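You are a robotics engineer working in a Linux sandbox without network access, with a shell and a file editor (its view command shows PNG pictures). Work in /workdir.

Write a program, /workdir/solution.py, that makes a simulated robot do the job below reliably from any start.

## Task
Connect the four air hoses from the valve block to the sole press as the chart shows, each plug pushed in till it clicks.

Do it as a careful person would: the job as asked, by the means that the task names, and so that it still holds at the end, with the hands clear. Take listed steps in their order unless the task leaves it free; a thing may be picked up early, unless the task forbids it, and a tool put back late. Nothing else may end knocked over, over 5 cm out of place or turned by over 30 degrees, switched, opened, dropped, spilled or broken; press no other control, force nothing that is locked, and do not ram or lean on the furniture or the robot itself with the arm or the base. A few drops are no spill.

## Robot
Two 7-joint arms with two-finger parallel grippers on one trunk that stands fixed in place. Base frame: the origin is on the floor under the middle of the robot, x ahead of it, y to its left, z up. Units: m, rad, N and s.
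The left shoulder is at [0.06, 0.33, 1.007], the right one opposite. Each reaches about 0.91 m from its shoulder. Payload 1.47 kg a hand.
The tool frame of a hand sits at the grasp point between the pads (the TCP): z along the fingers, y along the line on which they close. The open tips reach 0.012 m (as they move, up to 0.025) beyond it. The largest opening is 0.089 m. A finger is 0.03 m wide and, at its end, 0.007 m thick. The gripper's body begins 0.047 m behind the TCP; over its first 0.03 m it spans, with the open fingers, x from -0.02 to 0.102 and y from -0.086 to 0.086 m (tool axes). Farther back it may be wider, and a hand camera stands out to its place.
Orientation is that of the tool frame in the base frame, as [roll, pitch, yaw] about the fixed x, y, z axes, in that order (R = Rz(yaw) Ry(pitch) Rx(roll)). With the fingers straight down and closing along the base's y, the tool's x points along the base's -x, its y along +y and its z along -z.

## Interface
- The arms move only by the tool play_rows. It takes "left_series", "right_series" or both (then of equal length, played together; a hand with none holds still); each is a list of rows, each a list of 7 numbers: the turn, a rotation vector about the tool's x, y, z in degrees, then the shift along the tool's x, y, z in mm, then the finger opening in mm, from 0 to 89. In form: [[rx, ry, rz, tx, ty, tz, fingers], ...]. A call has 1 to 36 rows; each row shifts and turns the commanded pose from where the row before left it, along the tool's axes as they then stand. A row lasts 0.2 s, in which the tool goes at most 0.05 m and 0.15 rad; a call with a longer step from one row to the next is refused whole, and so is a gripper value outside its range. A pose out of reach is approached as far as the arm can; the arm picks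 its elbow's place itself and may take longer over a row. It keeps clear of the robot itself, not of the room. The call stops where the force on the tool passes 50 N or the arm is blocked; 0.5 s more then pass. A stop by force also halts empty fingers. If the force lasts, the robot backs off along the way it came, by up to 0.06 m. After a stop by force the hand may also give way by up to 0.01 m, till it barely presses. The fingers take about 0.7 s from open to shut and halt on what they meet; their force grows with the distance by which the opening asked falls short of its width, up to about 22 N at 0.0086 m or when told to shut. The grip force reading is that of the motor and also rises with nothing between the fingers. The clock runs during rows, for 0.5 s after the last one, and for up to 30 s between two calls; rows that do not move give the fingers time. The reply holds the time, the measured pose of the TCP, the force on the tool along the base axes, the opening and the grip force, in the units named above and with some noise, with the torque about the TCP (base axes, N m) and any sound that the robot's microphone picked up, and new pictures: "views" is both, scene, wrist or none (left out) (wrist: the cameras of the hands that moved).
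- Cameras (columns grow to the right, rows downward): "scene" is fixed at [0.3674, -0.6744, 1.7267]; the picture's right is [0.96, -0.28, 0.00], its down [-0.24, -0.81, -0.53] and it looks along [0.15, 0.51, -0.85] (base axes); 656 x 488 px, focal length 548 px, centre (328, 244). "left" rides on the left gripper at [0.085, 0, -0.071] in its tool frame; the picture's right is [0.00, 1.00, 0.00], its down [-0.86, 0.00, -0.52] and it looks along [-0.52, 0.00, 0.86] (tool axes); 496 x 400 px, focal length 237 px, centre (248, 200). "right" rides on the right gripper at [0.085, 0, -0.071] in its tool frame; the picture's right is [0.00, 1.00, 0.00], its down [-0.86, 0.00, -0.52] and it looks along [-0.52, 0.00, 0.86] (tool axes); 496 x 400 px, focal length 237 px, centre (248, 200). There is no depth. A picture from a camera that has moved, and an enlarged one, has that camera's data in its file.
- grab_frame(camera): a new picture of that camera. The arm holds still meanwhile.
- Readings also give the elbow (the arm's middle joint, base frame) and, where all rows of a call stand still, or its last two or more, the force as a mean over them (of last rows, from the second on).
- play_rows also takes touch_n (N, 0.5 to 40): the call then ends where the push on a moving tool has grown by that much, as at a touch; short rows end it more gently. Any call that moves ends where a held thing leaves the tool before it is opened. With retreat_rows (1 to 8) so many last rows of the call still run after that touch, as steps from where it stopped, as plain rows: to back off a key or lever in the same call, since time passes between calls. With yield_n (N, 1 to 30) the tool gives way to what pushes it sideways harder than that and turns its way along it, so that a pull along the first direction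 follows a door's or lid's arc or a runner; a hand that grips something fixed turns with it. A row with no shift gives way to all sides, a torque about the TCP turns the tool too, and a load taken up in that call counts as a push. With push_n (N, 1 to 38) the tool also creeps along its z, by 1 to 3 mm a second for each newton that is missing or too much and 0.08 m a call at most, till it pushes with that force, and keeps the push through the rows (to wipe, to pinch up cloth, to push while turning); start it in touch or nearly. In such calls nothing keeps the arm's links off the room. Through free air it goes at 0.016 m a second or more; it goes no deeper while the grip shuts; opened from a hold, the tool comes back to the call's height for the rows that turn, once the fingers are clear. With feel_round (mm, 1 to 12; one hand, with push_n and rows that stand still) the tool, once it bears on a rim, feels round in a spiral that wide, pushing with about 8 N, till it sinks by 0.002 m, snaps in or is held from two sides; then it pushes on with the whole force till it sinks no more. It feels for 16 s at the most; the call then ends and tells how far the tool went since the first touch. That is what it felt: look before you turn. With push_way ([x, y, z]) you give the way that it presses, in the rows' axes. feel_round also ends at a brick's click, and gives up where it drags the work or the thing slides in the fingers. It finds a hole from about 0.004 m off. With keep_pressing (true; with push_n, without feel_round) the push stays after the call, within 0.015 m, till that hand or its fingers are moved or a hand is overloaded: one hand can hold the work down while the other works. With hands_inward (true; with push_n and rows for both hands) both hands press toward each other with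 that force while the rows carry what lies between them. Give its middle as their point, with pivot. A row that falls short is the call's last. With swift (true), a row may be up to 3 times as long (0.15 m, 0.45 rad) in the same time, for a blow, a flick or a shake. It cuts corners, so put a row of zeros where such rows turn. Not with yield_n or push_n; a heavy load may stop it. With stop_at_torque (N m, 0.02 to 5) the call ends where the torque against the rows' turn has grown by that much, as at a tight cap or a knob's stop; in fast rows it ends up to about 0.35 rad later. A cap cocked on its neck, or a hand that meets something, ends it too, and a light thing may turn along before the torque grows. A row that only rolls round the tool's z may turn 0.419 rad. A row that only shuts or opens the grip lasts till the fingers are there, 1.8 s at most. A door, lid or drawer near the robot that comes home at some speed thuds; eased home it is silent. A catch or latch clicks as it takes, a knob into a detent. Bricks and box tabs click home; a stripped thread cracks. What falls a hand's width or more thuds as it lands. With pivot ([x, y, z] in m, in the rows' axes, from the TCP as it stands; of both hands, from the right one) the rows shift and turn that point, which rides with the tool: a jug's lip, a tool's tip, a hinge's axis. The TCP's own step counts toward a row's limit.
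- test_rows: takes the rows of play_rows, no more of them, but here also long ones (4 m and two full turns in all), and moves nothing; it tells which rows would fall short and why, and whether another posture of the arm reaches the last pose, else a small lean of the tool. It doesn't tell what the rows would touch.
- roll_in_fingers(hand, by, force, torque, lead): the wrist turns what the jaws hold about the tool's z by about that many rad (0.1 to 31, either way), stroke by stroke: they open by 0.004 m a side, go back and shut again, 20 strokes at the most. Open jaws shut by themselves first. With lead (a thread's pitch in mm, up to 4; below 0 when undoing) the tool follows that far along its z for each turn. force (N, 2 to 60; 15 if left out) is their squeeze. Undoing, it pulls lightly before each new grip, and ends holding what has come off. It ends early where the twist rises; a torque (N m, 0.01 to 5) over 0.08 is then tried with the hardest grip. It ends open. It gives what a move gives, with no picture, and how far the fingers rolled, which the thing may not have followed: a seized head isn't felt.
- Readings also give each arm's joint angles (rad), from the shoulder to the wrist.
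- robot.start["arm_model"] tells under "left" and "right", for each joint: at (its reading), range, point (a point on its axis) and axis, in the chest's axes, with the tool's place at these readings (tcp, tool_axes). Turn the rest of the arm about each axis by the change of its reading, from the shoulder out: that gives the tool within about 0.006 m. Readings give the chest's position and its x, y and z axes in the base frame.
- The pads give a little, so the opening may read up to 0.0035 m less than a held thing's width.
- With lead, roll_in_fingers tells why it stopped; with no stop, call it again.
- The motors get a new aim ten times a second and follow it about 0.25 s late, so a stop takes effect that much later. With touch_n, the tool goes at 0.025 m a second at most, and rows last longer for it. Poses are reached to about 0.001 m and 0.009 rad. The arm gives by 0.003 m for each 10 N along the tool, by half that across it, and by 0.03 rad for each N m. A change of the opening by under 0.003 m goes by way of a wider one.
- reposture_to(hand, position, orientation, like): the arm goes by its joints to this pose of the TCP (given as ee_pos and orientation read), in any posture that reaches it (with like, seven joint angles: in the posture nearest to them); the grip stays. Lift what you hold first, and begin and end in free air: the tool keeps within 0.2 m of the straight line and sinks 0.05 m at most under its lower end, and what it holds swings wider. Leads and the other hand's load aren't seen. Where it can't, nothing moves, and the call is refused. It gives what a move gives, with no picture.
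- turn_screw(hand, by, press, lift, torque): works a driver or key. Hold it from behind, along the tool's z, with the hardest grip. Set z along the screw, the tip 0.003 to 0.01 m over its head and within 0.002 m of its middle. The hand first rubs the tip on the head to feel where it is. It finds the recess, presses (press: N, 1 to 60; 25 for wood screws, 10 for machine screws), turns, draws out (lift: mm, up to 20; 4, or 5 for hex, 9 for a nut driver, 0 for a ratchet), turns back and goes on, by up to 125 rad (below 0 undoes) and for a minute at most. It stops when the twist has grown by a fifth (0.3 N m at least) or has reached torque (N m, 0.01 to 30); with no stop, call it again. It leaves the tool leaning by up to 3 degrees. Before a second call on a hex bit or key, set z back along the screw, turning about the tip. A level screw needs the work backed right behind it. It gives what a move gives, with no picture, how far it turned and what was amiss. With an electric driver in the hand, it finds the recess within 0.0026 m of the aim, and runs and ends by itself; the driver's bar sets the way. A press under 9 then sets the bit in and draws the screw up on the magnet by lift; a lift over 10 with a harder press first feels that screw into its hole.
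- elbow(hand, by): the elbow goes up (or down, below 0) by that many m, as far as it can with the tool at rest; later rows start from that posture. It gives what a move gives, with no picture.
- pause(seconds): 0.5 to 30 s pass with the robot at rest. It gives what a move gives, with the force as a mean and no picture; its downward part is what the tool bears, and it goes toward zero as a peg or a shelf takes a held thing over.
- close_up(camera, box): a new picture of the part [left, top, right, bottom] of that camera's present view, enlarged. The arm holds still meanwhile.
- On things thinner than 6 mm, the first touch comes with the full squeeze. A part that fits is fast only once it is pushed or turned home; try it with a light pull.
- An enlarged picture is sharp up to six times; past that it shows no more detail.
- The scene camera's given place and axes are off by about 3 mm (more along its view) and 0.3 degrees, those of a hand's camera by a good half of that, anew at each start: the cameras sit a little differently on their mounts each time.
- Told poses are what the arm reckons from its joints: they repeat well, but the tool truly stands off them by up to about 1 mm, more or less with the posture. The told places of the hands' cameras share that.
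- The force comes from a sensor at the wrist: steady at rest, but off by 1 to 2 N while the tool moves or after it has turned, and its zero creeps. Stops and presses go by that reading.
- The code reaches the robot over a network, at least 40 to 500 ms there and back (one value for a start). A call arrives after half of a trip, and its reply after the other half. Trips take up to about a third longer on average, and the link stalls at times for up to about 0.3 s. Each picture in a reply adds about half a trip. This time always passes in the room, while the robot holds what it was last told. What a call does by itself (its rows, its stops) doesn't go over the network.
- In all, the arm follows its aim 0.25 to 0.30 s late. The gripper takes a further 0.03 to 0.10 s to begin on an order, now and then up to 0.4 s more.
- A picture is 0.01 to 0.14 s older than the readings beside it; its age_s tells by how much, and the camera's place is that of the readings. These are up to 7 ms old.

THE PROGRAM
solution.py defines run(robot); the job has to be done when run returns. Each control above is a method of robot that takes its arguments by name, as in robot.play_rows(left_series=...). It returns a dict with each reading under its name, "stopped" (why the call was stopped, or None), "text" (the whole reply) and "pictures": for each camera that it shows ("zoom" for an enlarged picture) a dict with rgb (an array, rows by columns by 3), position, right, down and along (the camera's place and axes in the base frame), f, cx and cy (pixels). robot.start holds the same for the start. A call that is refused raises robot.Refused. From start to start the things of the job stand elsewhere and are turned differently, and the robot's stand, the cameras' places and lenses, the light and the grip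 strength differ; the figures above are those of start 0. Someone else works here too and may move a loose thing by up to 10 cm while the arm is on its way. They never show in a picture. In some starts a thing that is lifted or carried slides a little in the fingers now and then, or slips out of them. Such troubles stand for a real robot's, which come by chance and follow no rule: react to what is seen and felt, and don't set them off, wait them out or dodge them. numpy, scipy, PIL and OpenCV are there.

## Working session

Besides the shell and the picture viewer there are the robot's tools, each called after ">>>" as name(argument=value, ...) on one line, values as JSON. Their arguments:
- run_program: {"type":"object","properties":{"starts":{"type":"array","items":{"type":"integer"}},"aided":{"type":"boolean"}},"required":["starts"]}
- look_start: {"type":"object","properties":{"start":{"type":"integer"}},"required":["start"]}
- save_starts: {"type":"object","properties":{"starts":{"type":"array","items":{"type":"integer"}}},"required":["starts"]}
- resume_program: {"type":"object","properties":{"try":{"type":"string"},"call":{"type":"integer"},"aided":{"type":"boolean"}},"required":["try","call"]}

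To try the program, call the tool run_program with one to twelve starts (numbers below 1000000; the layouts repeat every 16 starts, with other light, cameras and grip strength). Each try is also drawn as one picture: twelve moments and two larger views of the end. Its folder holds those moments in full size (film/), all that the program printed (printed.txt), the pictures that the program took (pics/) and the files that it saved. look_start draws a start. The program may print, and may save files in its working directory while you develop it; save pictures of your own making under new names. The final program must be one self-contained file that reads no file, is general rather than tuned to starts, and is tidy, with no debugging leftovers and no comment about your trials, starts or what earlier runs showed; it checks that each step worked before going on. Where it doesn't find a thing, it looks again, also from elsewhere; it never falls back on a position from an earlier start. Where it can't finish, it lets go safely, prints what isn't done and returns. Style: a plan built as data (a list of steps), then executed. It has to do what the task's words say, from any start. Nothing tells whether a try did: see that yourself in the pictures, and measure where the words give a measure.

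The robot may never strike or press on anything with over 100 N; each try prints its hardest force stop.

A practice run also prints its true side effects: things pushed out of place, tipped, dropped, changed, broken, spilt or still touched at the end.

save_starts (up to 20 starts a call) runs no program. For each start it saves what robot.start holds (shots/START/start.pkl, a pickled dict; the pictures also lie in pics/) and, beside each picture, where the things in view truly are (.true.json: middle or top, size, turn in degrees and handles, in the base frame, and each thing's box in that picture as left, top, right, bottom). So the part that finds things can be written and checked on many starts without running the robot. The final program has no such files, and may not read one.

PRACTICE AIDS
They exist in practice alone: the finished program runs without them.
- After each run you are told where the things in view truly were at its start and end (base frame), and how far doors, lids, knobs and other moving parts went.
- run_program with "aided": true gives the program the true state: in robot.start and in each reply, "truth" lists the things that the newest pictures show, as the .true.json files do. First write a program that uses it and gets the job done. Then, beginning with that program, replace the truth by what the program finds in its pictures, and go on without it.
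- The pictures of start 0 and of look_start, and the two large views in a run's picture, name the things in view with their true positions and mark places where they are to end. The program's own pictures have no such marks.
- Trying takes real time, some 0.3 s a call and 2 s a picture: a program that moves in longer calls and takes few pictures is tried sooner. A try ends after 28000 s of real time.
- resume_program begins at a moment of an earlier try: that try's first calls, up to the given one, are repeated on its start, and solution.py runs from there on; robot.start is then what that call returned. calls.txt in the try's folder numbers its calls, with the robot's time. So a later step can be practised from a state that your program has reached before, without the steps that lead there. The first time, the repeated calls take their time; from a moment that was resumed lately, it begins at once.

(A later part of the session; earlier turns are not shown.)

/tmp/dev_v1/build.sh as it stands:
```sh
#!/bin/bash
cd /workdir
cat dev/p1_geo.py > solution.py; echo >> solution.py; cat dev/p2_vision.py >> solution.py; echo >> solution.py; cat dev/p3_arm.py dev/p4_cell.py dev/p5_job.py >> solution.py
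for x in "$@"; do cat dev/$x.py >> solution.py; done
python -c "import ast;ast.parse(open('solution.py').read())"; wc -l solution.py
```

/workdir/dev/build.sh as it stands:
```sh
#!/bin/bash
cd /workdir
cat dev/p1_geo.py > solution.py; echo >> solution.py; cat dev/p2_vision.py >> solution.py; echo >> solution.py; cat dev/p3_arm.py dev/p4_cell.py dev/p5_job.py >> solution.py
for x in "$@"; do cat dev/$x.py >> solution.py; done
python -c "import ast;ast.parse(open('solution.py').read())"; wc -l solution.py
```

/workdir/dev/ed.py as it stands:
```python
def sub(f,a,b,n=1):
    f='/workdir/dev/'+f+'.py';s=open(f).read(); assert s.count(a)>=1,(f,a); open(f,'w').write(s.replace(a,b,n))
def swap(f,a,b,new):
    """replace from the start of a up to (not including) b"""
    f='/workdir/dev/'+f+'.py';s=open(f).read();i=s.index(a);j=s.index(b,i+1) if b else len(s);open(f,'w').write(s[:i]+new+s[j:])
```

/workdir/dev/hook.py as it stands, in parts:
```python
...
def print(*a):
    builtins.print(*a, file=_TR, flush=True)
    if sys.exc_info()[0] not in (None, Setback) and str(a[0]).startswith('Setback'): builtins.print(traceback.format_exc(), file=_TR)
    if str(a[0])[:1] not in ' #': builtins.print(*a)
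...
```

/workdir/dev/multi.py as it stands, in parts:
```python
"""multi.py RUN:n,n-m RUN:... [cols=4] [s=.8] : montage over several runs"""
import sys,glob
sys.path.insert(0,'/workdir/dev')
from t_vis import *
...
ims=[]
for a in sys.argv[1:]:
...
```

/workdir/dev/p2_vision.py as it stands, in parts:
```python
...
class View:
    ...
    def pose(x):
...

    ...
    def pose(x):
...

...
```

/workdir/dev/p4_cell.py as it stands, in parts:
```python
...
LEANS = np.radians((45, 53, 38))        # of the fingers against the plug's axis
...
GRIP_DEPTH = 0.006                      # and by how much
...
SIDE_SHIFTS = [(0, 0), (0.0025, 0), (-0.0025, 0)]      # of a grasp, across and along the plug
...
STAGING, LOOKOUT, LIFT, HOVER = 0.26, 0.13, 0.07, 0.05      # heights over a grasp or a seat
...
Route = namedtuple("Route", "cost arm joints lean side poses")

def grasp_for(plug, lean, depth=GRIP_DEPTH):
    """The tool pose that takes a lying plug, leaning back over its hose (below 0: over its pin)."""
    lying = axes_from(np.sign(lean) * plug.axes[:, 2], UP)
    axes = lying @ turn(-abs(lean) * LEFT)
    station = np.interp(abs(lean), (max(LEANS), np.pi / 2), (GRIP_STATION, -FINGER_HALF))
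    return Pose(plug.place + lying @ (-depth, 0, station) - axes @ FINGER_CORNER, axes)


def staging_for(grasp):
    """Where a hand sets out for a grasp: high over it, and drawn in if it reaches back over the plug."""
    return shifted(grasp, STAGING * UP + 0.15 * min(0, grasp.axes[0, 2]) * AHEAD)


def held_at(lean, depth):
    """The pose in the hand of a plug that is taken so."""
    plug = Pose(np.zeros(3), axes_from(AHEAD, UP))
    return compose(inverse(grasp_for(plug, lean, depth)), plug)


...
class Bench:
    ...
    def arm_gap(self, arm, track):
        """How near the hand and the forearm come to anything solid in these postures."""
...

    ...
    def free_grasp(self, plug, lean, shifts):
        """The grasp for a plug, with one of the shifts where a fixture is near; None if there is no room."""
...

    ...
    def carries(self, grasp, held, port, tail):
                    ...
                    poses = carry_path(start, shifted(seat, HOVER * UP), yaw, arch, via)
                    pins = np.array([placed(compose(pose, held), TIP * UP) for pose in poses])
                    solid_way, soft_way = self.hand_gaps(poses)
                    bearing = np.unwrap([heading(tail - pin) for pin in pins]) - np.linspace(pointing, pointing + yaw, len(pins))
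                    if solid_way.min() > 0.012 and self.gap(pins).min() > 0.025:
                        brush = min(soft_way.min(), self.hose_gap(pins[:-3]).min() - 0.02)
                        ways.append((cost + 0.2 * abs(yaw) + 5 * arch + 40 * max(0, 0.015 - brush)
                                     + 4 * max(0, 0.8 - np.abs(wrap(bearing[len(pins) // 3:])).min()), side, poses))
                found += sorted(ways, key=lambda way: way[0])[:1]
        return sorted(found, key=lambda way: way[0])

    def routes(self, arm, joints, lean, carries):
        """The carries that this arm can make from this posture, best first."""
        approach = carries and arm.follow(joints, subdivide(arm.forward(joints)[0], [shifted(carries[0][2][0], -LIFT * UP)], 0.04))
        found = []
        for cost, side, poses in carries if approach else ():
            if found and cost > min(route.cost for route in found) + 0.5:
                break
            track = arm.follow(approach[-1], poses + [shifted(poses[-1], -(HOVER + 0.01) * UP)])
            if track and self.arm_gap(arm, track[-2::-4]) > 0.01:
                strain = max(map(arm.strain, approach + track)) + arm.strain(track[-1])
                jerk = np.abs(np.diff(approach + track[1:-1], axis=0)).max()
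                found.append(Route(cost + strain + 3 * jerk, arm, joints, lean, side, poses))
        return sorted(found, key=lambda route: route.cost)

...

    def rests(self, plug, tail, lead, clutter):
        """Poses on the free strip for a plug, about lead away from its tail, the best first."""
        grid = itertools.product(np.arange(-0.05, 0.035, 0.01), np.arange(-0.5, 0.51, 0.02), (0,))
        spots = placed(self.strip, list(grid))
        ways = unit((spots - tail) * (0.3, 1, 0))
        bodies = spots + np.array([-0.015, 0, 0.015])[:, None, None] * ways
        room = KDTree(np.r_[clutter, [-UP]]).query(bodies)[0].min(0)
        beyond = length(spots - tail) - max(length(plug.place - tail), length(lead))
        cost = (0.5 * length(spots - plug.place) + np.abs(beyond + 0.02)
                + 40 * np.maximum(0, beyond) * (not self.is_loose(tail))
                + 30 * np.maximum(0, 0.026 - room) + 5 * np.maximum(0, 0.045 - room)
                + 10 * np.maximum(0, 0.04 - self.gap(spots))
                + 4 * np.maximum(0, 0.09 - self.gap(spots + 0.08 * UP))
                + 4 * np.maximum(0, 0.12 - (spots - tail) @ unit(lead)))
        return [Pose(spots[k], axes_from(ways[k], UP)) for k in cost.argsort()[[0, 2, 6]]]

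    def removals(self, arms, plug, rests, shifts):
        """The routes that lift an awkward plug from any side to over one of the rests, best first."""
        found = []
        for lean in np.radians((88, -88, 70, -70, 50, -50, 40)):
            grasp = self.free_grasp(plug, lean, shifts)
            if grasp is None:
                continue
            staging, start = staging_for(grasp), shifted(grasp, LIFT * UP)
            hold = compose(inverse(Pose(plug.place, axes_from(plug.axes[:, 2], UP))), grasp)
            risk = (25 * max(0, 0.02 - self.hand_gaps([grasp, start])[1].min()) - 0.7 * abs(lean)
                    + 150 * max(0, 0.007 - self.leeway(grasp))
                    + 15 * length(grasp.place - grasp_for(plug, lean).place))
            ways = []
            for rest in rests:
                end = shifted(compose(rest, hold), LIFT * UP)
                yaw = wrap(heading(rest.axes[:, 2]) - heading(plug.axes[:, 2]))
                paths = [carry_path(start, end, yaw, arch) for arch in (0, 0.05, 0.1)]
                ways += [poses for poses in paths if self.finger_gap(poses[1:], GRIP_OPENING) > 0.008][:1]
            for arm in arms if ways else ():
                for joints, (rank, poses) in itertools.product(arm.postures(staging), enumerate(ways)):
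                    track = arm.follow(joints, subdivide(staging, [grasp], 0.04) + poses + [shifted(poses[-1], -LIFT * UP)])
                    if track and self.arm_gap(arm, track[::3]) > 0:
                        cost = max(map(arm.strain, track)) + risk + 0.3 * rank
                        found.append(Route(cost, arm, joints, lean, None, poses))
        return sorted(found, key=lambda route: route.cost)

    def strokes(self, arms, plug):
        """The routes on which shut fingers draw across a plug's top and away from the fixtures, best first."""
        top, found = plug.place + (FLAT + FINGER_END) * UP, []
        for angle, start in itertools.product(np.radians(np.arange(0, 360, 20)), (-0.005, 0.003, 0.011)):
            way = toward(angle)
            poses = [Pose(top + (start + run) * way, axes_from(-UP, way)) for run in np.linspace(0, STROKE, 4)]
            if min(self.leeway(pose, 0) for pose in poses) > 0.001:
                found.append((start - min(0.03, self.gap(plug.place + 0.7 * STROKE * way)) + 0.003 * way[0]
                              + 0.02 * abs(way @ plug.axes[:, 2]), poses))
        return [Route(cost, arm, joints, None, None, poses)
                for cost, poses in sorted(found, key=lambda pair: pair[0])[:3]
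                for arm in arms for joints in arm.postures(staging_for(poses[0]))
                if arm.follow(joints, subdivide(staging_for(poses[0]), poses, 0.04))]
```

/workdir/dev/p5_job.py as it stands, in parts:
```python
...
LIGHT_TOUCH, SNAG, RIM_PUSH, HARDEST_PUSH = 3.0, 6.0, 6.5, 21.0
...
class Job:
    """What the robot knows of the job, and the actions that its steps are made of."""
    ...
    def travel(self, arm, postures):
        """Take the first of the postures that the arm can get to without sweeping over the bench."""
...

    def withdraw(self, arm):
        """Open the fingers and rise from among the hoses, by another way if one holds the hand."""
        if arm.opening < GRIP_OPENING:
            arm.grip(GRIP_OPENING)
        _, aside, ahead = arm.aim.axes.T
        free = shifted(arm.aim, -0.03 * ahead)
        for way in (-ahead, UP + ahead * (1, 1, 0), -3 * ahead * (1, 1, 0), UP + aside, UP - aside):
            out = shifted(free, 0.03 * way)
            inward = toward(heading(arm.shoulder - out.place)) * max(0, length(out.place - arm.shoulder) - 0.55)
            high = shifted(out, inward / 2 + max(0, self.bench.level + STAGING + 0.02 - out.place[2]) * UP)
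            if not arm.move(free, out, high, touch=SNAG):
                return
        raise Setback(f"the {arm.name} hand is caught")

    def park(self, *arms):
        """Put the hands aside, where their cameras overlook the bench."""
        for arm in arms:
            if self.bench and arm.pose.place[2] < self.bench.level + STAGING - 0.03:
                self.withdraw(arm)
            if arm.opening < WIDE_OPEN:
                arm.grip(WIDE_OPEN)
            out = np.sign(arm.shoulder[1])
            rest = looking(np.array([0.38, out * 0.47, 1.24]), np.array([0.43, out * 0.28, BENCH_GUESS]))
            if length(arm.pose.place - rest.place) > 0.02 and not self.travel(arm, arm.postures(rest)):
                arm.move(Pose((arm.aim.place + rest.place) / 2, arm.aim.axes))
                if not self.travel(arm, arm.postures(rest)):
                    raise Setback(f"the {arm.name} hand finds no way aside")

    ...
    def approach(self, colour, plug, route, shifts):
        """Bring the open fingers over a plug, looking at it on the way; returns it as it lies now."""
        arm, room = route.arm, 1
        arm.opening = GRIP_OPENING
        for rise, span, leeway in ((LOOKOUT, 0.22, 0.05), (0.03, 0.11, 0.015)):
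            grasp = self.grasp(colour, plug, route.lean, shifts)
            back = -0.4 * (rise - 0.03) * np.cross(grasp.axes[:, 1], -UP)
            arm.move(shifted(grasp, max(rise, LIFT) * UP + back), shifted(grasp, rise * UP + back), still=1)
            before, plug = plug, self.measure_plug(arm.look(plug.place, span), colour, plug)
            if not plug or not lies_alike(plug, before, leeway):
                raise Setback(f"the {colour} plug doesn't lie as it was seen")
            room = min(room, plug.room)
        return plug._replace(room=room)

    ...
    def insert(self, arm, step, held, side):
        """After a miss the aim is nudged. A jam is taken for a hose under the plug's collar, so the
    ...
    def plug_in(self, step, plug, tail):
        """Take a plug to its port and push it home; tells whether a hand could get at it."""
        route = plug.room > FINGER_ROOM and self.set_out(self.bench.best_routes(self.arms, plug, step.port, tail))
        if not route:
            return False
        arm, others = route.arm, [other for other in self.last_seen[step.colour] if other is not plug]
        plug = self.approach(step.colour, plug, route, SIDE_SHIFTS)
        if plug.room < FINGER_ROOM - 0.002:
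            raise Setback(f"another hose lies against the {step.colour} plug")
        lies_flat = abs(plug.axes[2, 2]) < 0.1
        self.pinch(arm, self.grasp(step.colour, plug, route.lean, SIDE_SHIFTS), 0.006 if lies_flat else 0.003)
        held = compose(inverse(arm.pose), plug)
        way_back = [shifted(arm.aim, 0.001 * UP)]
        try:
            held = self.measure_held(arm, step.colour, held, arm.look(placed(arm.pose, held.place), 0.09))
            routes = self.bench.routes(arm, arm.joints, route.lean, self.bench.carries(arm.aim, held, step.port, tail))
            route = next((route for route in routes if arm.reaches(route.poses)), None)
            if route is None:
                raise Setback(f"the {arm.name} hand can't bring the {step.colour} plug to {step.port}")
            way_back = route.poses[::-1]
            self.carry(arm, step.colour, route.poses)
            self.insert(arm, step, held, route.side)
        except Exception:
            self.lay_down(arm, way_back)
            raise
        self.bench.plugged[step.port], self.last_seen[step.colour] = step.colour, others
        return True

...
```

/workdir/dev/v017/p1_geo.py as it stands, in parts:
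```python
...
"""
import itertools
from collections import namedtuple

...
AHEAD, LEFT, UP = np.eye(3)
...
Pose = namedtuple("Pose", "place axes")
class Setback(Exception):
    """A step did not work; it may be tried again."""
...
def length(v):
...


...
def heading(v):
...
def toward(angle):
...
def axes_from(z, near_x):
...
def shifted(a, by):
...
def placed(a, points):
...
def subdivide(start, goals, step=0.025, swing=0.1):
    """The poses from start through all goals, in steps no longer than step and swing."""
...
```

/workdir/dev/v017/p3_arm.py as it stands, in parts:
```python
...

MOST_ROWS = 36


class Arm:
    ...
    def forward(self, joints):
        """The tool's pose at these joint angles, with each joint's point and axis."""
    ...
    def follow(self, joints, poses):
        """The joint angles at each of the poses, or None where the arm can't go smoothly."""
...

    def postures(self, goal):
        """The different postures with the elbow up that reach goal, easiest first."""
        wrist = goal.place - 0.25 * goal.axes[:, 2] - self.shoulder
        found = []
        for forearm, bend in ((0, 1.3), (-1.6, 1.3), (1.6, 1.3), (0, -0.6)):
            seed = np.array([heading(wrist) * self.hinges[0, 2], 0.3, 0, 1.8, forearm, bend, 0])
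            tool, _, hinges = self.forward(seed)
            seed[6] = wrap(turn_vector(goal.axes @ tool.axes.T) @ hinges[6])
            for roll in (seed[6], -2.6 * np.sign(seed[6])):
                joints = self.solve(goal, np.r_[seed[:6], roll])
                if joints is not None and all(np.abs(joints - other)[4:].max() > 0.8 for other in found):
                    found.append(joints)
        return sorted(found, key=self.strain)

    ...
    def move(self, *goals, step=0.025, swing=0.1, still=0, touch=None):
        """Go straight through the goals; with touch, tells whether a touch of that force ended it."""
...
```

>>> resume_program(try="017_start26", call=535)

```text
start 26: the program ran to its end; ended at 1152 s after 16 calls; force stops 0; side effects: none; picture: runs/021_start26/film.png
truly, at the start (base frame, m): green air hose middle [0.511, -0.036, 0.744]; green hose plug middle [0.488, 0.231, 0.747], turned 97.0 degrees; green hose plug middle [0.553, -0.3, 0.747], turned 27.0 degrees; red air hose middle [0.584, 0.066, 0.743]; red hose plug middle [0.601, 0.263, 0.747], turned -148.0 degrees; red hose plug middle [0.569, -0.131, 0.747], turned -125.0 degrees; blue air hose middle [0.531, -0.255, 0.745]; blue hose plug middle [0.47, 0.036, 0.747], turned 178.0 degrees; blue hose plug middle [0.586, -0.546, 0.747], turned 37.0 degrees; yellow air hose middle [0.53, -0.254, 0.749]; yellow hose plug middle [0.526, -0.048, 0.747], turned 179.0 degrees; yellow hose plug middle [0.557, -0.46, 0.747], turned 7.0 degrees
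truly, at the end (base frame, m): green air hose middle [0.707, -0.028, 0.862]; green hose plug middle [0.654, 0.188, 0.812], turned 8.0 degrees; green hose plug middle [0.799, -0.239, 0.827], turned 142.0 degrees; red air hose middle [0.623, 0.008, 0.807]; red hose plug middle [0.654, 0.14, 0.811], turned -71.0 degrees; red hose plug middle [0.56, -0.156, 0.747], turned 164.0 degrees; blue air hose middle [0.675, -0.149, 0.857]; blue hose plug middle [0.655, 0.09, 0.811], turned -83.0 degrees; blue hose plug middle [0.714, -0.383, 0.827], turned -13.0 degrees; yellow air hose middle [0.668, -0.108, 0.851]; yellow hose plug middle [0.654, 0.039, 0.811], turned 158.0 degrees; yellow hose plug middle [0.62, -0.24, 0.827], turned -8.0 degrees; hose chart middle [0.975, -0.005, 0.873], turned -89.0 degrees
Setback: the right hand fell short.
Setback: the right hand fell short.
Setback: the right hand fell short.
Setback: the right hand fell short.
Setback: the right hand fell short.
Setback: the right hand fell short.
Setback: the right hand fell short.
Setback: the right hand fell short.
Setback: the right hand fell short.
Setback: the right hand fell short.
Setback: the right hand fell short.
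Setback: the right hand fell short.
Setback: the right hand fell short.
Setback: the right hand fell short.
left [Step(colour='red', port='HEEL', mate='2')]
calls 16 clock 1152.0 real 11
```

```bash
cd /workdir && cut -c1-180 runs/021_start26/trace.txt | grep -v supports | head -150; python dev/multi.py 021_26:1-200 cols=5 s=.7
```

```text
#0 t=0 STEP ('red', 'HEEL', '2')
  #1 t=0 find_plugs red -> [P([ 0.5617 -0.1456  0.7481] z=[-0.438 -0.899  0.   ] room 1.000)]
  #1 t=0 best_routes -> [R(right c3.5 l45 s210)]
   #3 play_rows None  ['right hand out of reach, approached as far as the arm can: row 6 (row 6: the arm is stretched; short by 0.024 m and 0.0 rad)']
Setback: the right hand fell short.
   #4 play_rows None  ['right hand out of reach, approached as far as the arm can: row 1 (row 1: the arm is stretched; short by 0.014 m and 0.0 rad)']
Setback: the right hand fell short.
#4 t=1138 STEP ('red', 'HEEL', '2')
   #5 play_rows None  ['right hand out of reach, approached as far as the arm can: row 1 (row 1: the arm is stretched; short by 0.014 m and 0.0 rad)']
Setback: the right hand fell short.
   #6 play_rows None  ['right hand out of reach, approached as far as the arm can: row 1 (row 1: the arm is stretched; short by 0.014 m and 0.0 rad)']
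Setback: the right hand fell short.
#6 t=1140 STEP ('red', 'HEEL', '2')
   #7 play_rows None  ['right hand out of reach, approached as far as the arm can: row 1 (row 1: the arm is stretched; short by 0.014 m and 0.0 rad)']
Setback: the right hand fell short.
   #8 play_rows None  ['right hand out of reach, approached as far as the arm can: row 1 (row 1: the arm is stretched; short by 0.015 m and 0.0 rad)']
Setback: the right hand fell short.
#8 t=1143 STEP ('red', 'HEEL', '2')
   #9 play_rows None  ['right hand out of reach, approached as far as the arm can: row 1 (row 1: the arm is stretched; short by 0.014 m and 0.0 rad)']
Setback: the right hand fell short.
   #10 play_rows None  ['right hand out of reach, approached as far as the arm can: row 1 (row 1: the arm is stretched; short by 0.014 m and 0.0 rad)']
Setback: the right hand fell short.
#10 t=1145 STEP ('red', 'HEEL', '2')
   #11 play_rows None  ['right hand out of reach, approached as far as the arm can: row 1 (row 1: the arm is stretched; short by 0.014 m and 0.0 rad)']
Setback: the right hand fell short.
   #12 play_rows None  ['right hand out of reach, approached as far as the arm can: row 1 (row 1: the arm is stretched; short by 0.014 m and 0.0 rad)']
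Setback: the right hand fell short.
#12 t=1147 STEP ('red', 'HEEL', '2')
   #13 play_rows None  ['right hand out of reach, approached as far as the arm can: row 1 (row 1: the arm is stretched; short by 0.014 m and 0.0 rad)']
Setback: the right hand fell short.
   #14 play_rows None  ['right hand out of reach, approached as far as the arm can: row 1 (row 1: the arm is stretched; short by 0.014 m and 0.0 rad)']
Setback: the right hand fell short.
   #15 play_rows None  ['right hand out of reach, approached as far as the arm can: row 1 (row 1: the arm is stretched; short by 0.014 m and 0.0 rad)']
Setback: the right hand fell short.
   #16 play_rows None  ['right hand out of reach, approached as far as the arm can: row 1 (row 1: the arm is stretched; short by 0.014 m and 0.0 rad)']
Setback: the right hand fell short.
left [Step(colour='red', port='HEEL', mate='2')]
calls 16 clock 1152.0 real 11
```

View /tmp/m.png

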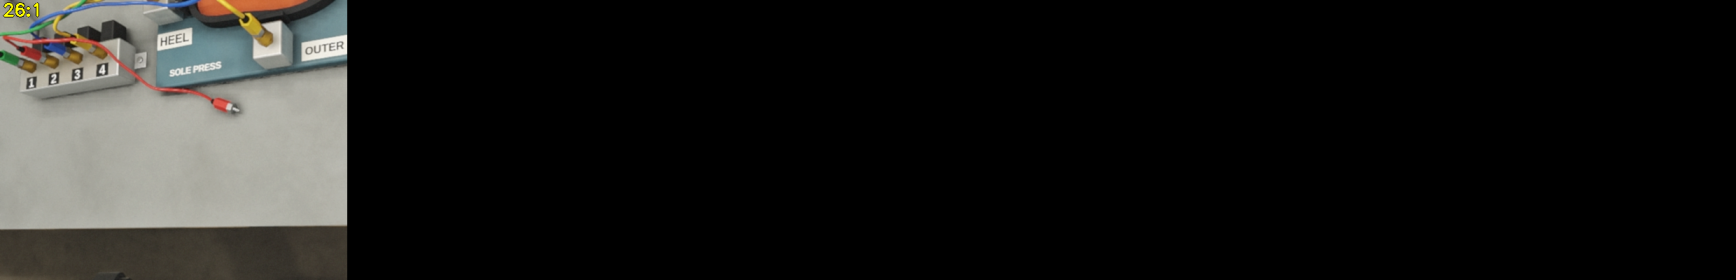

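```bash
cd /workdir && cat > dev/e2.py <<'E'
_ex = Job.execute
def _probe(job, steps):
    arm = job.arms[1]
    for z in ([0, 0, -1], [-0.31, -0.64, -0.71], [0.7, 0, -0.7]):
        p = Pose(np.array([0.45, -0.5, 1.05]) + 0.2 * np.array(z) * (1, 0, 0), axes_from(z, -AHEAD))
        job.travel(arm, arm.postures(p))
        try: arm.move(shifted(arm.aim, 0.4 * AHEAD), step=0.012)
        except Setback: pass
        t, piv, _ = arm.forward(arm.joints)
        print(arm.joints, arm.pose.place, length(piv[5] - arm.shoulder), length(t.place - 0.25 * t.axes[:, 2] - arm.shoulder))
        arm.move(shifted(arm.aim, -0.2 * AHEAD))
Job.execute = _probe
E
bash dev/build.sh hook res e2; cat runs/01[5-7]*/{trace,printed}.txt 2>/dev/null | grep " grip " | sed 's/.*q \[//; s/\]//' | awk '{print $4}' | sort -n | head -8 | tr '\n' ' '
```

```text
1657 solution.py
1. 1. 1.01 1.11 1.18 1.18 1.18 1.19 
```

>>> resume_program(try="017_start26", call=535)

```text
start 26: the program ran to its end; ended at 1174 s after 9 calls; force stops 0; side effects: none; picture: runs/022_start26/film.png
truly, at the start (base frame, m): green air hose middle [0.511, -0.036, 0.744]; green hose plug middle [0.488, 0.231, 0.747], turned 97.0 degrees; green hose plug middle [0.553, -0.3, 0.747], turned 27.0 degrees; red air hose middle [0.584, 0.066, 0.743]; red hose plug middle [0.601, 0.263, 0.747], turned -148.0 degrees; red hose plug middle [0.569, -0.131, 0.747], turned -125.0 degrees; blue air hose middle [0.531, -0.255, 0.745]; blue hose plug middle [0.47, 0.036, 0.747], turned 178.0 degrees; blue hose plug middle [0.586, -0.546, 0.747], turned 37.0 degrees; yellow air hose middle [0.53, -0.254, 0.749]; yellow hose plug middle [0.526, -0.048, 0.747], turned 179.0 degrees; yellow hose plug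 middle [0.557, -0.46, 0.747], turned 7.0 degrees
truly, at the end (base frame, m): green air hose middle [0.707, -0.028, 0.862]; green hose plug middle [0.654, 0.188, 0.812], turned 8.0 degrees; green hose plug middle [0.799, -0.239, 0.827], turned 142.0 degrees; red air hose middle [0.623, 0.008, 0.807]; red hose plug middle [0.654, 0.14, 0.811], turned -71.0 degrees; red hose plug middle [0.56, -0.156, 0.747], turned 164.0 degrees; blue air hose middle [0.675, -0.149, 0.857]; blue hose plug middle [0.655, 0.09, 0.811], turned -83.0 degrees; blue hose plug middle [0.714, -0.383, 0.827], turned -13.0 degrees; yellow air hose middle [0.668, -0.108, 0.851]; yellow hose plug middle [0.654, 0.039, 0.811], turned 158.0 degrees; yellow hose plug middle [0.62, -0.24, 0.827], turned -8.0 degrees
[-0.278  0.913  0.063  0.435 -0.051  1.796  2.89 ] [ 0.6941 -0.4997  1.0497] 0.648733369999669 0.718830138248023
[-0.195  0.909  0.583  0.677 -1.157  2.037 -3.06 ] [ 0.6531 -0.5007  1.0492] 0.6426445576335177 0.7049370200563411
[-0.229  1.14  -0.031  0.389  0.253  0.855  2.824] [ 0.8956 -0.5     1.0495] 0.6488250161312415 0.7147873367604433
left None
calls 9 clock 1174.1 real 21
```

```bash
cd /workdir && cut -c1-300 runs/022_start26/trace.txt
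```

```text
   #2 play_rows None  ['right hand out of reach, approached as far as the arm can: row 21 (row 21: the arm is stretched; short by 0.004 m and 0.0 rad)']
[-0.278  0.913  0.063  0.435 -0.051  1.796  2.89 ] [ 0.6941 -0.4997  1.0497] 0.648733369999669 0.718830138248023
   #5 play_rows None  ['right hand out of reach, approached as far as the arm can: row 23 (row 23: joint 7 at its end (1 is at the shoulder); short by 0.006 m and 0.0 rad)']
[-0.195  0.909  0.583  0.677 -1.157  2.037 -3.06 ] [ 0.6531 -0.5007  1.0492] 0.6426445576335177 0.7049370200563411
   #8 play_rows None  ['right hand out of reach, approached as far as the arm can: row 27 (row 27: the arm is stretched; short by 0.011 m and 0.0 rad)']
[-0.229  1.14  -0.031  0.389  0.253  0.855  2.824] [ 0.8956 -0.5     1.0495] 0.6488250161312415 0.7147873367604433
left None
calls 9 clock 1174.1 real 21
```

```bash
cd /workdir && python - <<'E'
import sys;sys.path.insert(0,'dev')
from ed import *
sub('p3_arm','MOST_ROWS = 36\n','MOST_ROWS = 36\nWRIST, EASY_REACH = 0.25, 0.685     # the wrist lies so far behind the TCP, and at most so far from the shoulder\n')
sub('p3_arm','''    def postures(self, goal):
        """The different postures with the elbow up that reach goal, easiest first."""
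        wrist = goal.place - 0.25 * goal.axes[:, 2] - self.shoulder
''','''    def drawn_in(self, goal):
        """The goal, moved toward the shoulder where the arm would be stretched."""
        wrist = placed(goal, -WRIST * UP) - self.shoulder
        over = length(wrist[:2]) - np.sqrt(max(0, EASY_REACH ** 2 - wrist[2] ** 2))
        return shifted(goal, -max(0, over) * toward(heading(wrist)))

    def postures(self, goal):
        """The different postures with the elbow up that reach goal, easiest first."""
        wrist = placed(goal, -WRIST * UP) - self.shoulder
''')
swap('p4_cell','def staging_for(','def held_at(','''def lookout_for(arm, grasp):
    """The pose over a grasp from which the camera sees the plug clear of the fingers."""
    return arm.drawn_in(shifted(grasp, LOOKOUT * UP + 0.04 * np.cross(grasp.axes[:, 1], UP)))


def descents(arm, grasp):
    """The tracks of joint angles on which an arm gets from high over a grasp down to it."""
    high = arm.drawn_in(shifted(grasp, STAGING * UP))
    way = [high] + subdivide(high, [lookout_for(arm, grasp), shifted(grasp, LIFT * UP), grasp], 0.04)
    return list(filter(None, (arm.follow(joints, way) for joints in arm.postures(high))))


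''')
swap('p4_cell','    def routes(','    def rests(','''    def routes(self, arm, descent, lean, carries):
        """The carries that this arm can make at the end of this descent, best first."""
        found = []
        for cost, side, poses in carries:
            if found and cost > min(route.cost for route in found) + 0.5:
                break
            track = arm.follow(descent[-1], poses + [shifted(poses[-1], -(HOVER + 0.01) * UP)])
            if track and self.arm_gap(arm, track[-2::-4]) > 0.01:
                strain = max(map(arm.strain, descent + track)) + arm.strain(track[-1])
                jerk = np.abs(np.diff(descent + track[1:-1], axis=0)).max()
                found.append(Route(cost + strain + 3 * jerk, arm, descent[0], lean, side, poses))
        return best_first(found)

    def best_routes(self, arms, plug, port, tail):
        """The best route for each hand, lean and posture that can take this plug to the port."""
        found = []
        for rank, lean in enumerate(LEANS):
            grasp = self.free_grasp(plug, lean, SIDE_SHIFTS)
            carries = grasp and self.carries(grasp, held_at(lean, GRIP_DEPTH), port, tail)
            for arm in arms if carries else ():
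                for descent in descents(arm, grasp):
                    routes = self.routes(arm, descent, lean, carries)
                    found += [route._replace(cost=route.cost + rank) for route in routes[:1]]
            if found and min(route.cost for route in found) < 5:
                break
        return best_first(found)

''')
sub('p4_cell','staging, start = staging_for(grasp), shifted(grasp, LIFT * UP)','start = shifted(grasp, LIFT * UP)')
swap('p4_cell','                for joints, (rank, poses) in itertools.product(','    def strokes(','''                for descent, (rank, poses) in itertools.product(descents(arm, grasp), enumerate(ways)):
                    track = arm.follow(descent[-1], poses + [shifted(poses[-1], -LIFT * UP)])
                    if track and self.arm_gap(arm, (descent + track)[::3]) > 0:
                        cost = max(map(arm.strain, descent + track)) + risk + 0.3 * rank
                        found.append(Route(cost, arm, descent[0], lean, None, poses))
        return best_first(found)

''')
swap('p4_cell','        return [Route(cost, arm, joints, None, None, poses)',None,'''        return [Route(cost, arm, descent[0], None, None, poses) for cost, poses in best_first(found)[:3]
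                for arm in arms for descent in descents(arm, poses[0]) if arm.follow(descent[-1], poses)]
''')
sub('p4_cell','found += sorted(ways, key=lambda way: way[0])[:1]','found += best_first(ways)[:1]')
sub('p4_cell','return sorted(found, key=lambda way: way[0])','return best_first(found)')
sub('p4_cell','''def grasp_for(''','''def best_first(choices):
    """Tuples in the order of their first item, a cost."""
    return sorted(choices, key=lambda choice: choice[0])


def grasp_for(''')
sub('p5_job','self.bench.routes(arm, arm.joints, route.lean,','self.bench.routes(arm, [arm.joints], route.lean,')
swap('p5_job','        for rise, span, leeway in ((LOOKOUT','            before, plug = plug,','''        for near, span, leeway in ((False, 0.22, 0.05), (True, 0.11, 0.015)):
            grasp = self.grasp(colour, plug, route.lean, shifts)
            way = [shifted(grasp, rise * UP) for rise in (LIFT, 0.03)] if near else [lookout_for(arm, grasp)]
            arm.move(*way, still=1)
''')
swap('p5_job','        _, aside, ahead = arm.aim.axes.T','    def park(','''        start, (_, aside, ahead) = arm.aim, arm.aim.axes.T
        flat, inward = ahead * (1, 1, 0), toward(heading(arm.shoulder - start.place))
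        ways = [(-ahead, then) for then in (-ahead, UP + flat, -3 * flat, UP + aside, UP - aside)]
        for first, then in ways + [(UP, UP + inward), (UP, UP + aside), (UP, UP - aside)]:
            out = shifted(start, 0.03 * (first + then))
            high = shifted(out, max(0, length(out.place - arm.shoulder) - 0.55) / 2 * inward
                           + max(0, self.bench.level + STAGING + 0.02 - out.place[2]) * UP)
            with contextlib.suppress(Setback):
                if not arm.move(shifted(start, 0.03 * first), out, arm.drawn_in(high), touch=SNAG):
                    return
        raise Setback(f"the {arm.name} hand is caught")

''')
sub('p1_geo','import itertools\n','import contextlib\nimport itertools\n')
E
bash dev/build.sh hook res
```

```text
1665 solution.py
```

>>> resume_program(try="017_start26", call=535)

```text
start 26: the program ran to its end; ended at 1418 s after 169 calls; force stops 0; side effects: none; picture: runs/023_start26/film.png
truly, at the start (base frame, m): green air hose middle [0.511, -0.036, 0.744]; green hose plug middle [0.488, 0.231, 0.747], turned 97.0 degrees; green hose plug middle [0.553, -0.3, 0.747], turned 27.0 degrees; red air hose middle [0.584, 0.066, 0.743]; red hose plug middle [0.601, 0.263, 0.747], turned -148.0 degrees; red hose plug middle [0.569, -0.131, 0.747], turned -125.0 degrees; blue air hose middle [0.531, -0.255, 0.745]; blue hose plug middle [0.47, 0.036, 0.747], turned 178.0 degrees; blue hose plug middle [0.586, -0.546, 0.747], turned 37.0 degrees; yellow air hose middle [0.53, -0.254, 0.749]; yellow hose plug middle [0.526, -0.048, 0.747], turned 179.0 degrees; yellow hose plug middle [0.557, -0.46, 0.747], turned 7.0 degrees
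truly, at the end (base frame, m): green air hose middle [0.71, -0.026, 0.858]; green hose plug middle [0.654, 0.188, 0.812], turned 8.0 degrees; green hose plug middle [0.799, -0.239, 0.827], turned 147.0 degrees; red air hose middle [0.715, 0.042, 0.872]; red hose plug middle [0.654, 0.14, 0.811], turned -71.0 degrees; red hose plug middle [0.71, -0.067, 0.827], turned -151.0 degrees; blue air hose middle [0.719, -0.141, 0.868]; blue hose plug middle [0.655, 0.09, 0.811], turned -83.0 degrees; blue hose plug middle [0.714, -0.383, 0.827], turned -13.0 degrees; yellow air hose middle [0.677, -0.102, 0.847]; yellow hose plug middle [0.655, 0.039, 0.811], turned 160.0 degrees; yellow hose plug middle [0.621, -0.239, 0.827], turned -9.0 degrees
left []
calls 169 clock 1417.7 real 462
```

```bash
cd /workdir && cut -c1-180 runs/023_start26/trace.txt | grep -v supports | head -150; python dev/multi.py 023_26:1-200 cols=5 s=.7
```

```text
#0 t=0 STEP ('red', 'HEEL', '2')
  #1 t=0 find_plugs red -> [P([ 0.5616 -0.1455  0.7481] z=[-0.438 -0.899  0.   ] room 1.000)]
  #1 t=0 best_routes -> [R(right c4.1 l45 s210)]
  #4 t=1137 measure_plug red -> P([ 0.5607 -0.1502  0.7478] z=[-0.391 -0.92   0.027] room 1.000)
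  #6 t=1139 measure_plug red -> P([ 0.5611 -0.1505  0.748 ] z=[-0.384 -0.923  0.007] room 1.000)
   #9 play_rows stopped in row 16 (right hand): the force on the tool changed by as much as was asked; the commanded pose now lies on the row's line, as far along as the tool got  
   #11 grip right 0 [ 0.563  -0.1469  0.7692] w 0.0159 28.1 q [ 0.62  1.03 -0.11  1.13 -0.36  1.64  2.58]
  #12 t=1150 measure_held -> P([-0.0123  0.0004  0.0176] z=[0.71  0.004 0.704])
  #16 t=1158 measure_held -> P([-0.0138  0.0003  0.0192] z=[0.715 0.002 0.699])
     socket [ 0.7097 -0.0666  0.8126] 0.58
  #18 t=1160 measure_held -> P([-0.0128  0.0001  0.0183] z=[ 0.722 -0.001  0.692])
     socket [ 0.7092 -0.0669  0.8129] 0.61
  #18 t=1160 line_up -> [[ 0.7092 -0.0669  0.8129], P([-0.0128  0.0001  0.0183] z=[ 0.722 -0.001  0.692])]
      aim-pose [ 1.1  0.3 -0.6] pos [ 0.6896 -0.0784  0.8468] F [0.92 0.06 0.06] w 0.0159 28.1
      aim-pose [ 0.6  0.5 -1.8] pos [ 0.6901 -0.0786  0.843 ] F [ 0.37 -0.04  2.01] w 0.0159 27.9
      aim-pose [ 0.2  0.3 -2.9] pos [ 0.69   -0.0786  0.8426] F [ 1.12 -0.08  2.87] w 0.0159 28.2
      aim-pose [ 0.4  0.1 -3.8] pos [ 0.6895 -0.0786  0.842 ] F [ 0.7  -0.49  3.85] w 0.0159 28.6
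      aim-pose [-0.3 -0.2 -5.7] pos [ 0.6895 -0.0787  0.8417] F [0.67 0.04 5.12] w 0.0159 27.6
      aim-pose [-0.9 -0.5 -6.6] pos [ 0.6895 -0.0786  0.8404] F [1.87 0.43 6.2 ] w 0.0159 28.5
      aim-pose [-1.1 -0.5 -8. ] pos [ 0.6895 -0.0787  0.8396] F [0.78 0.08 8.37] w 0.0159 27.7
      aim-pose [-1.6 -0.7 -9.7] pos [ 0.6894 -0.0787  0.8391] F [-0.17 -0.37 10.07] w 0.0159 28.1
      aim-pose [ -2.2  -1.2 -11.4] pos [ 0.6891 -0.0786  0.8386] F [ 1.4   0.4  10.83] w 0.0159 27.8
      aim-pose [ -2.5  -1.2 -13.1] pos [ 0.689  -0.0787  0.8381] F [-0.25  0.01 13.55] w 0.0159 27.9
      aim-pose [ -2.9  -1.  -13.6] pos [ 0.6884 -0.0791  0.8364] F [-0.01 -0.87 14.59] w 0.0159 27.5
      aim-pose [ -3.6  -1.5 -15.7] pos [ 0.6882 -0.0792  0.8363] F [ 0.95 -0.18 15.62] w 0.0159 27.7
      aim-pose [ -4.   -1.8 -17.8] pos [ 0.6881 -0.0792  0.8362] F [ 1.39 -0.17 17.66] w 0.0159 28.3
      aim-pose [ -4.2  -2.1 -19.9] pos [ 0.6879 -0.0792  0.8361] F [-0.74 -0.75 21.12] w 0.0159 28.4
      aim-pose [-1.4 -1.  -6.3] pos [ 0.6885 -0.079   0.8372] F [ 2.55 -0.15  5.86] w 0.0159 27.8
      aim-pose [-0.  -0.7 -2.4] pos [ 0.6887 -0.0789  0.8374] F [2.16 0.33 2.52] w 0.0159 28.0
      aim-pose [ 0.6 -0.4 -0.8] pos [ 0.6889 -0.0789  0.8375] F [1.71 0.16 0.28] w 0.0159 27.8
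  #38 t=1193 push -> False
  #39 t=1193 measure_held -> P([-0.0135  0.0004  0.0178] z=[ 0.676 -0.     0.737])
   #40 grip right 0.024 [ 0.6886 -0.0788  0.8372] w 0.0237 0.0 q [-0.04  0.69  0.56  1.96  0.61 -0.29  2.23]
   #44 grip right 0 [ 0.6923 -0.0768  0.8404] w 0.0159 28.2 q [ 0.15  0.63  0.35  1.91  0.69 -0.14  2.25]
      aim-pose [ 0.7 -0.2 -1.2] pos [ 0.6923 -0.0768  0.8404] F [1.24 0.11 0.74] w 0.0159 27.7
      aim-pose [ 0.7 -0.1 -4.2] pos [ 0.6923 -0.0769  0.8404] F [-0.94 -0.67  4.35] w 0.0159 28.7
      aim-pose [-0.4 -0.5 -6.3] pos [ 0.6921 -0.077   0.8403] F [ 0.67 -0.29  5.29] w 0.0159 27.9
      aim-pose [-1.  -0.9 -8.3] pos [ 0.6919 -0.077   0.8401] F [ 0.21 -0.38  8.18] w 0.0159 27.6
      aim-pose [ -1.9  -1.2 -10.5] pos [ 0.6919 -0.0771  0.8401] F [ 0.23 -0.38 10.15] w 0.0159 27.6
      aim-pose [ -2.6  -1.6 -12.5] pos [ 0.6917 -0.0771  0.8399] F [ 0.32 -0.39 11.92] w 0.0159 28.3
      aim-pose [ -3.2  -2.  -14.6] pos [ 0.6914 -0.0771  0.8398] F [ 2.    0.39 13.38] w 0.0159 28.8
      aim-pose [ -3.4  -2.  -15.7] pos [ 0.6913 -0.0772  0.8387] F [ 1.29 -0.22 15.41] w 0.0159 28.2
      aim-pose [ -3.8  -2.3 -17.8] pos [ 0.6912 -0.0772  0.8386] F [-0.15 -0.96 17.64] w 0.0159 27.9
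      aim-pose [ -4.7  -2.8 -19.9] pos [ 0.6911 -0.0773  0.8385] F [ 0.63  0.   20.36] w 0.0159 27.6
      aim-pose [ -5.3  -3.1 -22. ] pos [ 0.6909 -0.0773  0.8384] F [ 1.13 -0.42 22.19] w 0.0159 27.4
      aim-pose [-2.4 -1.6 -8.4] pos [ 0.6919 -0.0774  0.8398] F [3.97 0.63 6.7 ] w 0.0159 28.1
      aim-pose [-0.7 -1.1 -4.5] pos [ 0.6922 -0.0773  0.84  ] F [1.89 0.22 3.85] w 0.0159 27.7
      aim-pose [-0.1 -0.8 -2.3] pos [ 0.6923 -0.0773  0.84  ] F [3.22 0.45 1.6 ] w 0.0159 28.0
  #58 t=1225 push -> False
  #59 t=1225 measure_held -> P([-0.0101  0.001   0.0163] z=[ 0.631 -0.004  0.776])
  #59 t=1225 push_home -> jammed
  #62 t=1229 measure_held -> P([-0.0108  0.0002  0.0165] z=[ 0.625 -0.007  0.781])
     socket [ 0.7099 -0.0665  0.8127] 0.87
  #64 t=1233 measure_held -> P([-0.0102  0.0005  0.0163] z=[ 0.634 -0.004  0.774])
     socket [ 0.7099 -0.0665  0.8127] 0.81
  #64 t=1233 line_up -> [[ 0.7099 -0.0665  0.8127], P([-0.0102  0.0005  0.0163] z=[ 0.634 -0.004  0.774])]
      aim-pose [ 1.6  0.1 -0.9] pos [ 0.6945 -0.0758  0.8492] F [ 0.27  0.47 -0.21] w 0.0159 27.8
      aim-pose [ 2.3  0.6 -2.6] pos [ 0.6938 -0.0763  0.8459] F [-2.21 -0.99  2.08] w 0.0159 27.9
      aim-pose [ 1.2 -0.1 -3.1] pos [ 0.6937 -0.0763  0.8449] F [-1.25 -0.57  2.86] w 0.0159 27.7
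      aim-pose [ 0.4 -0.6 -4.1] pos [ 0.6936 -0.0763  0.8444] F [1.2  0.66 3.04] w 0.0159 27.6
      aim-pose [ 0.  -0.9 -5.9] pos [ 0.6937 -0.0762  0.844 ] F [0.02 0.26 4.4 ] w 0.0159 28.0
      aim-pose [-0.3 -1.2 -7.4] pos [ 0.6934 -0.0762  0.8433] F [1.47 1.65 5.04] w 0.0159 27.9
      aim-pose [-0.4 -1.  -8.6] pos [ 0.6934 -0.0762  0.8423] F [-0.26  0.45  7.35] w 0.0159 27.9
      aim-pose [ -1.3  -1.  -10.4] pos [ 0.6935 -0.0764  0.8419] F [-0.17  0.28  8.9 ] w 0.0159 27.6
      aim-pose [ -1.8  -1.2 -12.1] pos [ 0.6933 -0.0765  0.8414] F [ 0.37  0.24 10.36] w 0.0159 28.0
      aim-pose [ -2.1  -1.7 -14. ] pos [ 0.6931 -0.0763  0.8411] F [ 0.38  0.92 11.38] w 0.0159 27.6
      aim-pose [ -2.4  -1.8 -16. ] pos [ 0.6929 -0.0763  0.8409] F [ 0.56  0.8  13.53] w 0.0159 28.2
      aim-pose [ -2.8  -1.9 -18. ] pos [ 0.6928 -0.0763  0.8407] F [-0.76  0.16 16.03] w 0.0159 28.5
      aim-pose [ -3.6  -2.2 -20.1] pos [ 0.6927 -0.0763  0.8406] F [-0.52 -0.2  17.84] w 0.0159 28.1
      aim-pose [ -4.5  -2.5 -22.1] pos [ 0.6928 -0.0764  0.8404] F [-1.16  0.58 19.88] w 0.0159 27.6
      aim-pose [ -5.4  -2.7 -24. ] pos [ 0.6926 -0.0764  0.8401] F [-0.89 -0.4  22.86] w 0.0159 27.8
      aim-pose [-2.2 -1.5 -8.7] pos [ 0.6934 -0.0762  0.8409] F [3.35 1.27 6.22] w 0.0159 28.1
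      aim-pose [-0.3 -0.9 -4.5] pos [ 0.6936 -0.0761  0.8412] F [3.74 1.58 1.52] w 0.0159 28.1
      aim-pose [ 0.9 -0.5 -3.5] pos [ 0.6938 -0.076   0.8414] F [ 1.85 -0.26  1.9 ] w 0.0159 28.4
      aim-pose [ 1.7 -0.6 -1.9] pos [ 0.6938 -0.076   0.8413] F [0.51 0.31 1.56] w 0.0159 28.6
  #85 t=1267 push -> False
  #86 t=1267 measure_held -> P([-0.0101  0.0003  0.016 ] z=[ 0.625 -0.004  0.781])
   #87 grip right 0.024 [ 0.6937 -0.076   0.8405] w 0.0237 0.0 q [ 0.32  0.6   0.14  1.87  0.74 -0.02  2.28]
   #91 grip right 0 [ 0.6924 -0.0766  0.8423] w 0.0159 28.3 q [0.38 0.59 0.08 1.87 0.73 0.02 2.33]
      aim-pose [ 1.8 -0.2 -1.3] pos [ 0.6924 -0.0766  0.8423] F [ 0.66  0.55 -0.56] w 0.0159 27.8
      aim-pose [ 1.9 -0.2 -4.3] pos [ 0.6923 -0.0766  0.8423] F [-1.44 -0.27  3.6 ] w 0.0159 27.7
      aim-pose [ 0.8 -0.7 -6.3] pos [ 0.6921 -0.0767  0.8421] F [-0.36  0.85  4.62] w 0.0159 27.9
      aim-pose [-0.  -0.8 -8.4] pos [ 0.692  -0.0767  0.842 ] F [0.08 0.41 6.51] w 0.0159 27.8
      aim-pose [ -0.7  -0.7 -10.8] pos [ 0.6919 -0.077   0.8422] F [-0.79  0.52  9.57] w 0.0159 27.6
      aim-pose [ -1.6  -1.  -12.9] pos [ 0.6917 -0.077   0.8421] F [-0.54  0.4  11.4 ] w 0.0159 27.6
      aim-pose [ -2.3  -1.2 -15. ] pos [ 0.6915 -0.077   0.842 ] F [-0.22 -0.22 13.  ] w 0.0159 28.0
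      aim-pose [ -3.2  -1.6 -17. ] pos [ 0.6915 -0.0771  0.8418] F [-0.36  0.61 14.66] w 0.0159 27.8
      aim-pose [ -3.9  -2.1 -19.1] pos [ 0.6913 -0.0768  0.8417] F [-0.1   0.42 16.5 ] w 0.0159 27.7
      aim-pose [ -4.5  -2.4 -21.1] pos [ 0.6911 -0.0768  0.8415] F [ 1.57  1.36 18.11] w 0.0159 27.2
      aim-pose [ -4.7  -2.2 -23.1] pos [ 0.6911 -0.0769  0.8413] F [ 0.26  0.75 20.45] w 0.0159 27.7
      aim-pose [-1.7 -0.9 -9. ] pos [ 0.6918 -0.0766  0.8419] F [2.95 0.6  6.1 ] w 0.0159 27.9
      aim-pose [ 0.1 -0.3 -4.5] pos [ 0.692  -0.0767  0.8421] F [3.81 1.87 1.57] w 0.0159 28.1
      aim-pose [ 1.2  0.1 -3.1] pos [ 0.6922 -0.0766  0.8422] F [2.03 0.57 1.93] w 0.0159 28.0
      aim-pose [ 1.9  0.2 -1.6] pos [ 0.6924 -0.0765  0.8424] F [ 0.49 -0.75  0.51] w 0.0159 28.0
  #106 t=1300 push -> False
  #107 t=1300 measure_held -> P([-0.0107  0.0004  0.0176] z=[ 0.606 -0.007  0.795])
  #107 t=1300 push_home -> jammed
  #110 t=1305 measure_held -> P([-0.0111 -0.      0.0179] z=[ 0.595 -0.005  0.803])
     socket [ 0.71   -0.0666  0.8126] 0.9
  #112 t=1308 measure_held -> P([-0.0104  0.0008  0.0136] z=[ 0.652 -0.01   0.758])
     socket [ 0.7097 -0.0666  0.8128] 0.65
  #112 t=1308 line_up -> [[ 0.7097 -0.0666  0.8128], P([-0.0104  0.0008  0.0136] z=[ 0.652 -0.01   0.758])]
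      aim-pose [ 1.2 -0.1 -1.7] pos [ 0.6961 -0.0763  0.8472] F [ 0.89  0.97 -0.77] w 0.0159 28.0
      aim-pose [ 0.9 -0.3 -6.5] pos [ 0.6964 -0.0761  0.847 ] F [-2.29 -0.35  5.25] w 0.0159 27.5
      aim-pose [-0.3 -0.9 -7.8] pos [ 0.6962 -0.0761  0.8468] F [1.04 0.76 5.05] w 0.0159 28.5
      aim-pose [-0.5 -1.1 -9.2] pos [ 0.6961 -0.0761  0.8467] F [0.12 0.18 7.24] w 0.0159 27.6
      aim-pose [ 0.9 -0.6 -3.9] pos [ 0.696  -0.0763  0.847 ] F [2.14 1.48 1.96] w 0.0159 27.9
      aim-pose [ 1.6 -0.3 -2.1] pos [ 0.6961 -0.0762  0.8471] F [1.03 0.86 0.77] w 0.0159 27.7
  #121 t=1323 push -> False
  #122 t=1323 measure_held -> P([-0.0104  0.      0.0136] z=[ 0.652 -0.     0.759])
  #122 t=1323 push_home -> missed
  #125 t=1328 measure_held -> P([-0.0109  0.0003  0.0175] z=[ 0.61  -0.007  0.792])
     socket [ 0.7097 -0.0666  0.8127] 0.61
  #127 t=1332 measure_held -> P([-0.0055  0.0005  0.0113] z=[ 0.558 -0.011  0.83 ])
     socket [ 0.7094 -0.0666  0.8129] 0.81
  #127 t=1332 line_up -> [[ 0.7094 -0.0666  0.8129], P([-0.0055  0.0005  0.0113] z=[ 0.558 -0.011  0.83 ])]
      aim-pose [ 1.1 -0.3 -1.5] pos [ 0.6981 -0.0736  0.8494] F [ 0.22  0.16 -0.69] w 0.0159 27.6
      aim-pose [ 0.7 -0.5 -6.1] pos [ 0.6985 -0.0734  0.849 ] F [-2.3  -0.85  4.87] w 0.0159 28.5
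      aim-pose [-0.5 -1.  -7.5] pos [ 0.6984 -0.0734  0.8489] F [-0.4  -0.21  5.45] w 0.0159 27.6
      aim-pose [-0.8 -1.3 -8.9] pos [ 0.6982 -0.0734  0.8488] F [0.35 0.95 6.91] w 0.0159 27.8
      aim-pose [ 0.3 -0.7 -3.9] pos [ 0.6985 -0.0732  0.8491] F [-0.32  0.27  2.08] w 0.0159 27.7
      aim-pose [ 0.7 -0.5 -2.1] pos [ 0.6985 -0.0732  0.8492] F [0.1  0.52 1.19] w 0.0159 28.0
  #135 t=1345 push -> False
  #136 t=1345 measure_held -> P([-0.01    0.0005  0.0174] z=[0.621 0.001 0.784])
  #136 t=1345 push_home -> missed
  #139 t=1350 measure_held -> P([-0.0107  0.0002  0.0173] z=[0.624 0.002 0.781])
     socket [ 0.7099 -0.0665  0.8126] 0.93
  #141 t=1353 measure_held -> P([-0.011   0.0008  0.0175] z=[ 0.595 -0.     0.804])
     socket [ 0.7094 -0.0666  0.813 ] 0.8
  #141 t=1353 line_up -> [[ 0.7094 -0.0666  0.813 ], P([-0.011   0.0008  0.0175] z=[ 0.595 -0.     0.804])]
      aim-pose [ 1.8  0.2 -1.5] pos [ 0.6944 -0.076   0.851 ] F [ 0.32  0.18 -0.77] w 0.0159 27.6
      aim-pose [ 2.3  0.4 -2.8] pos [ 0.6939 -0.0762  0.8473] F [-3.31 -1.03  1.93] w 0.0159 27.8
      aim-pose [ 1.2 -0.2 -3.5] pos [ 0.6936 -0.0762  0.8465] F [-0.85 -0.1   2.08] w 0.0159 28.1
      aim-pose [ 0.3 -0.2 -4.9] pos [ 0.6935 -0.0765  0.8457] F [ 0.33 -0.37  3.1 ] w 0.0159 27.8
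      aim-pose [-0.1 -0.5 -6.6] pos [ 0.6934 -0.0766  0.8452] F [0.35 0.92 4.7 ] w 0.0159 28.0
      aim-pose [-0.5 -0.4 -7.7] pos [ 0.6932 -0.0766  0.8441] F [1.02 0.55 5.86] w 0.0159 27.7
      aim-pose [-0.7 -0.6 -9.3] pos [ 0.6931 -0.0765  0.8435] F [ 0.28 -0.09  7.59] w 0.0159 27.9
      aim-pose [ -1.3  -0.8 -10.9] pos [ 0.6932 -0.0767  0.8429] F [-1.18 -0.55  9.57] w 0.0159 27.5
      aim-pose [ -2.1  -1.4 -12.6] pos [ 0.6929 -0.0765  0.8424] F [ 0.32  0.62 10.9 ] w 0.0159 28.3
   #154 play_rows None HEARD snap []
      aim-pose [ -2.7  -1.6 -11.2] pos [ 0.6929 -0.0764  0.8388] F [3.03 1.36 8.65] w 0.0159 27.9
      aim-pose [-0.6 -0.6 -4.7] pos [ 0.6934 -0.0763  0.8389] F [2.07 0.83 2.21] w 0.0159 28.3
      aim-pose [ 0.4 -0.3 -2.7] pos [ 0.6935 -0.0762  0.839 ] F [2.71 0.56 1.16] w 0.0159 28.0
      aim-pose [ 1.4 -0.1 -1.3] pos [ 0.6936 -0.0762  0.839 ] F [1.71 0.46 0.29] w 0.0159 28.0
  #157 t=1379 push -> True
  #157 t=1379 push_home -> home
  #157 t=1379 plug_in -> True
   #158 grip right 0.024 [ 0.6934 -0.0762  0.8393] w 0.0237 0.1 q [ 0.52  0.61 -0.09  1.83  0.9   0.1   2.22]
  #168 t=1413 inspect -> None
left []
```

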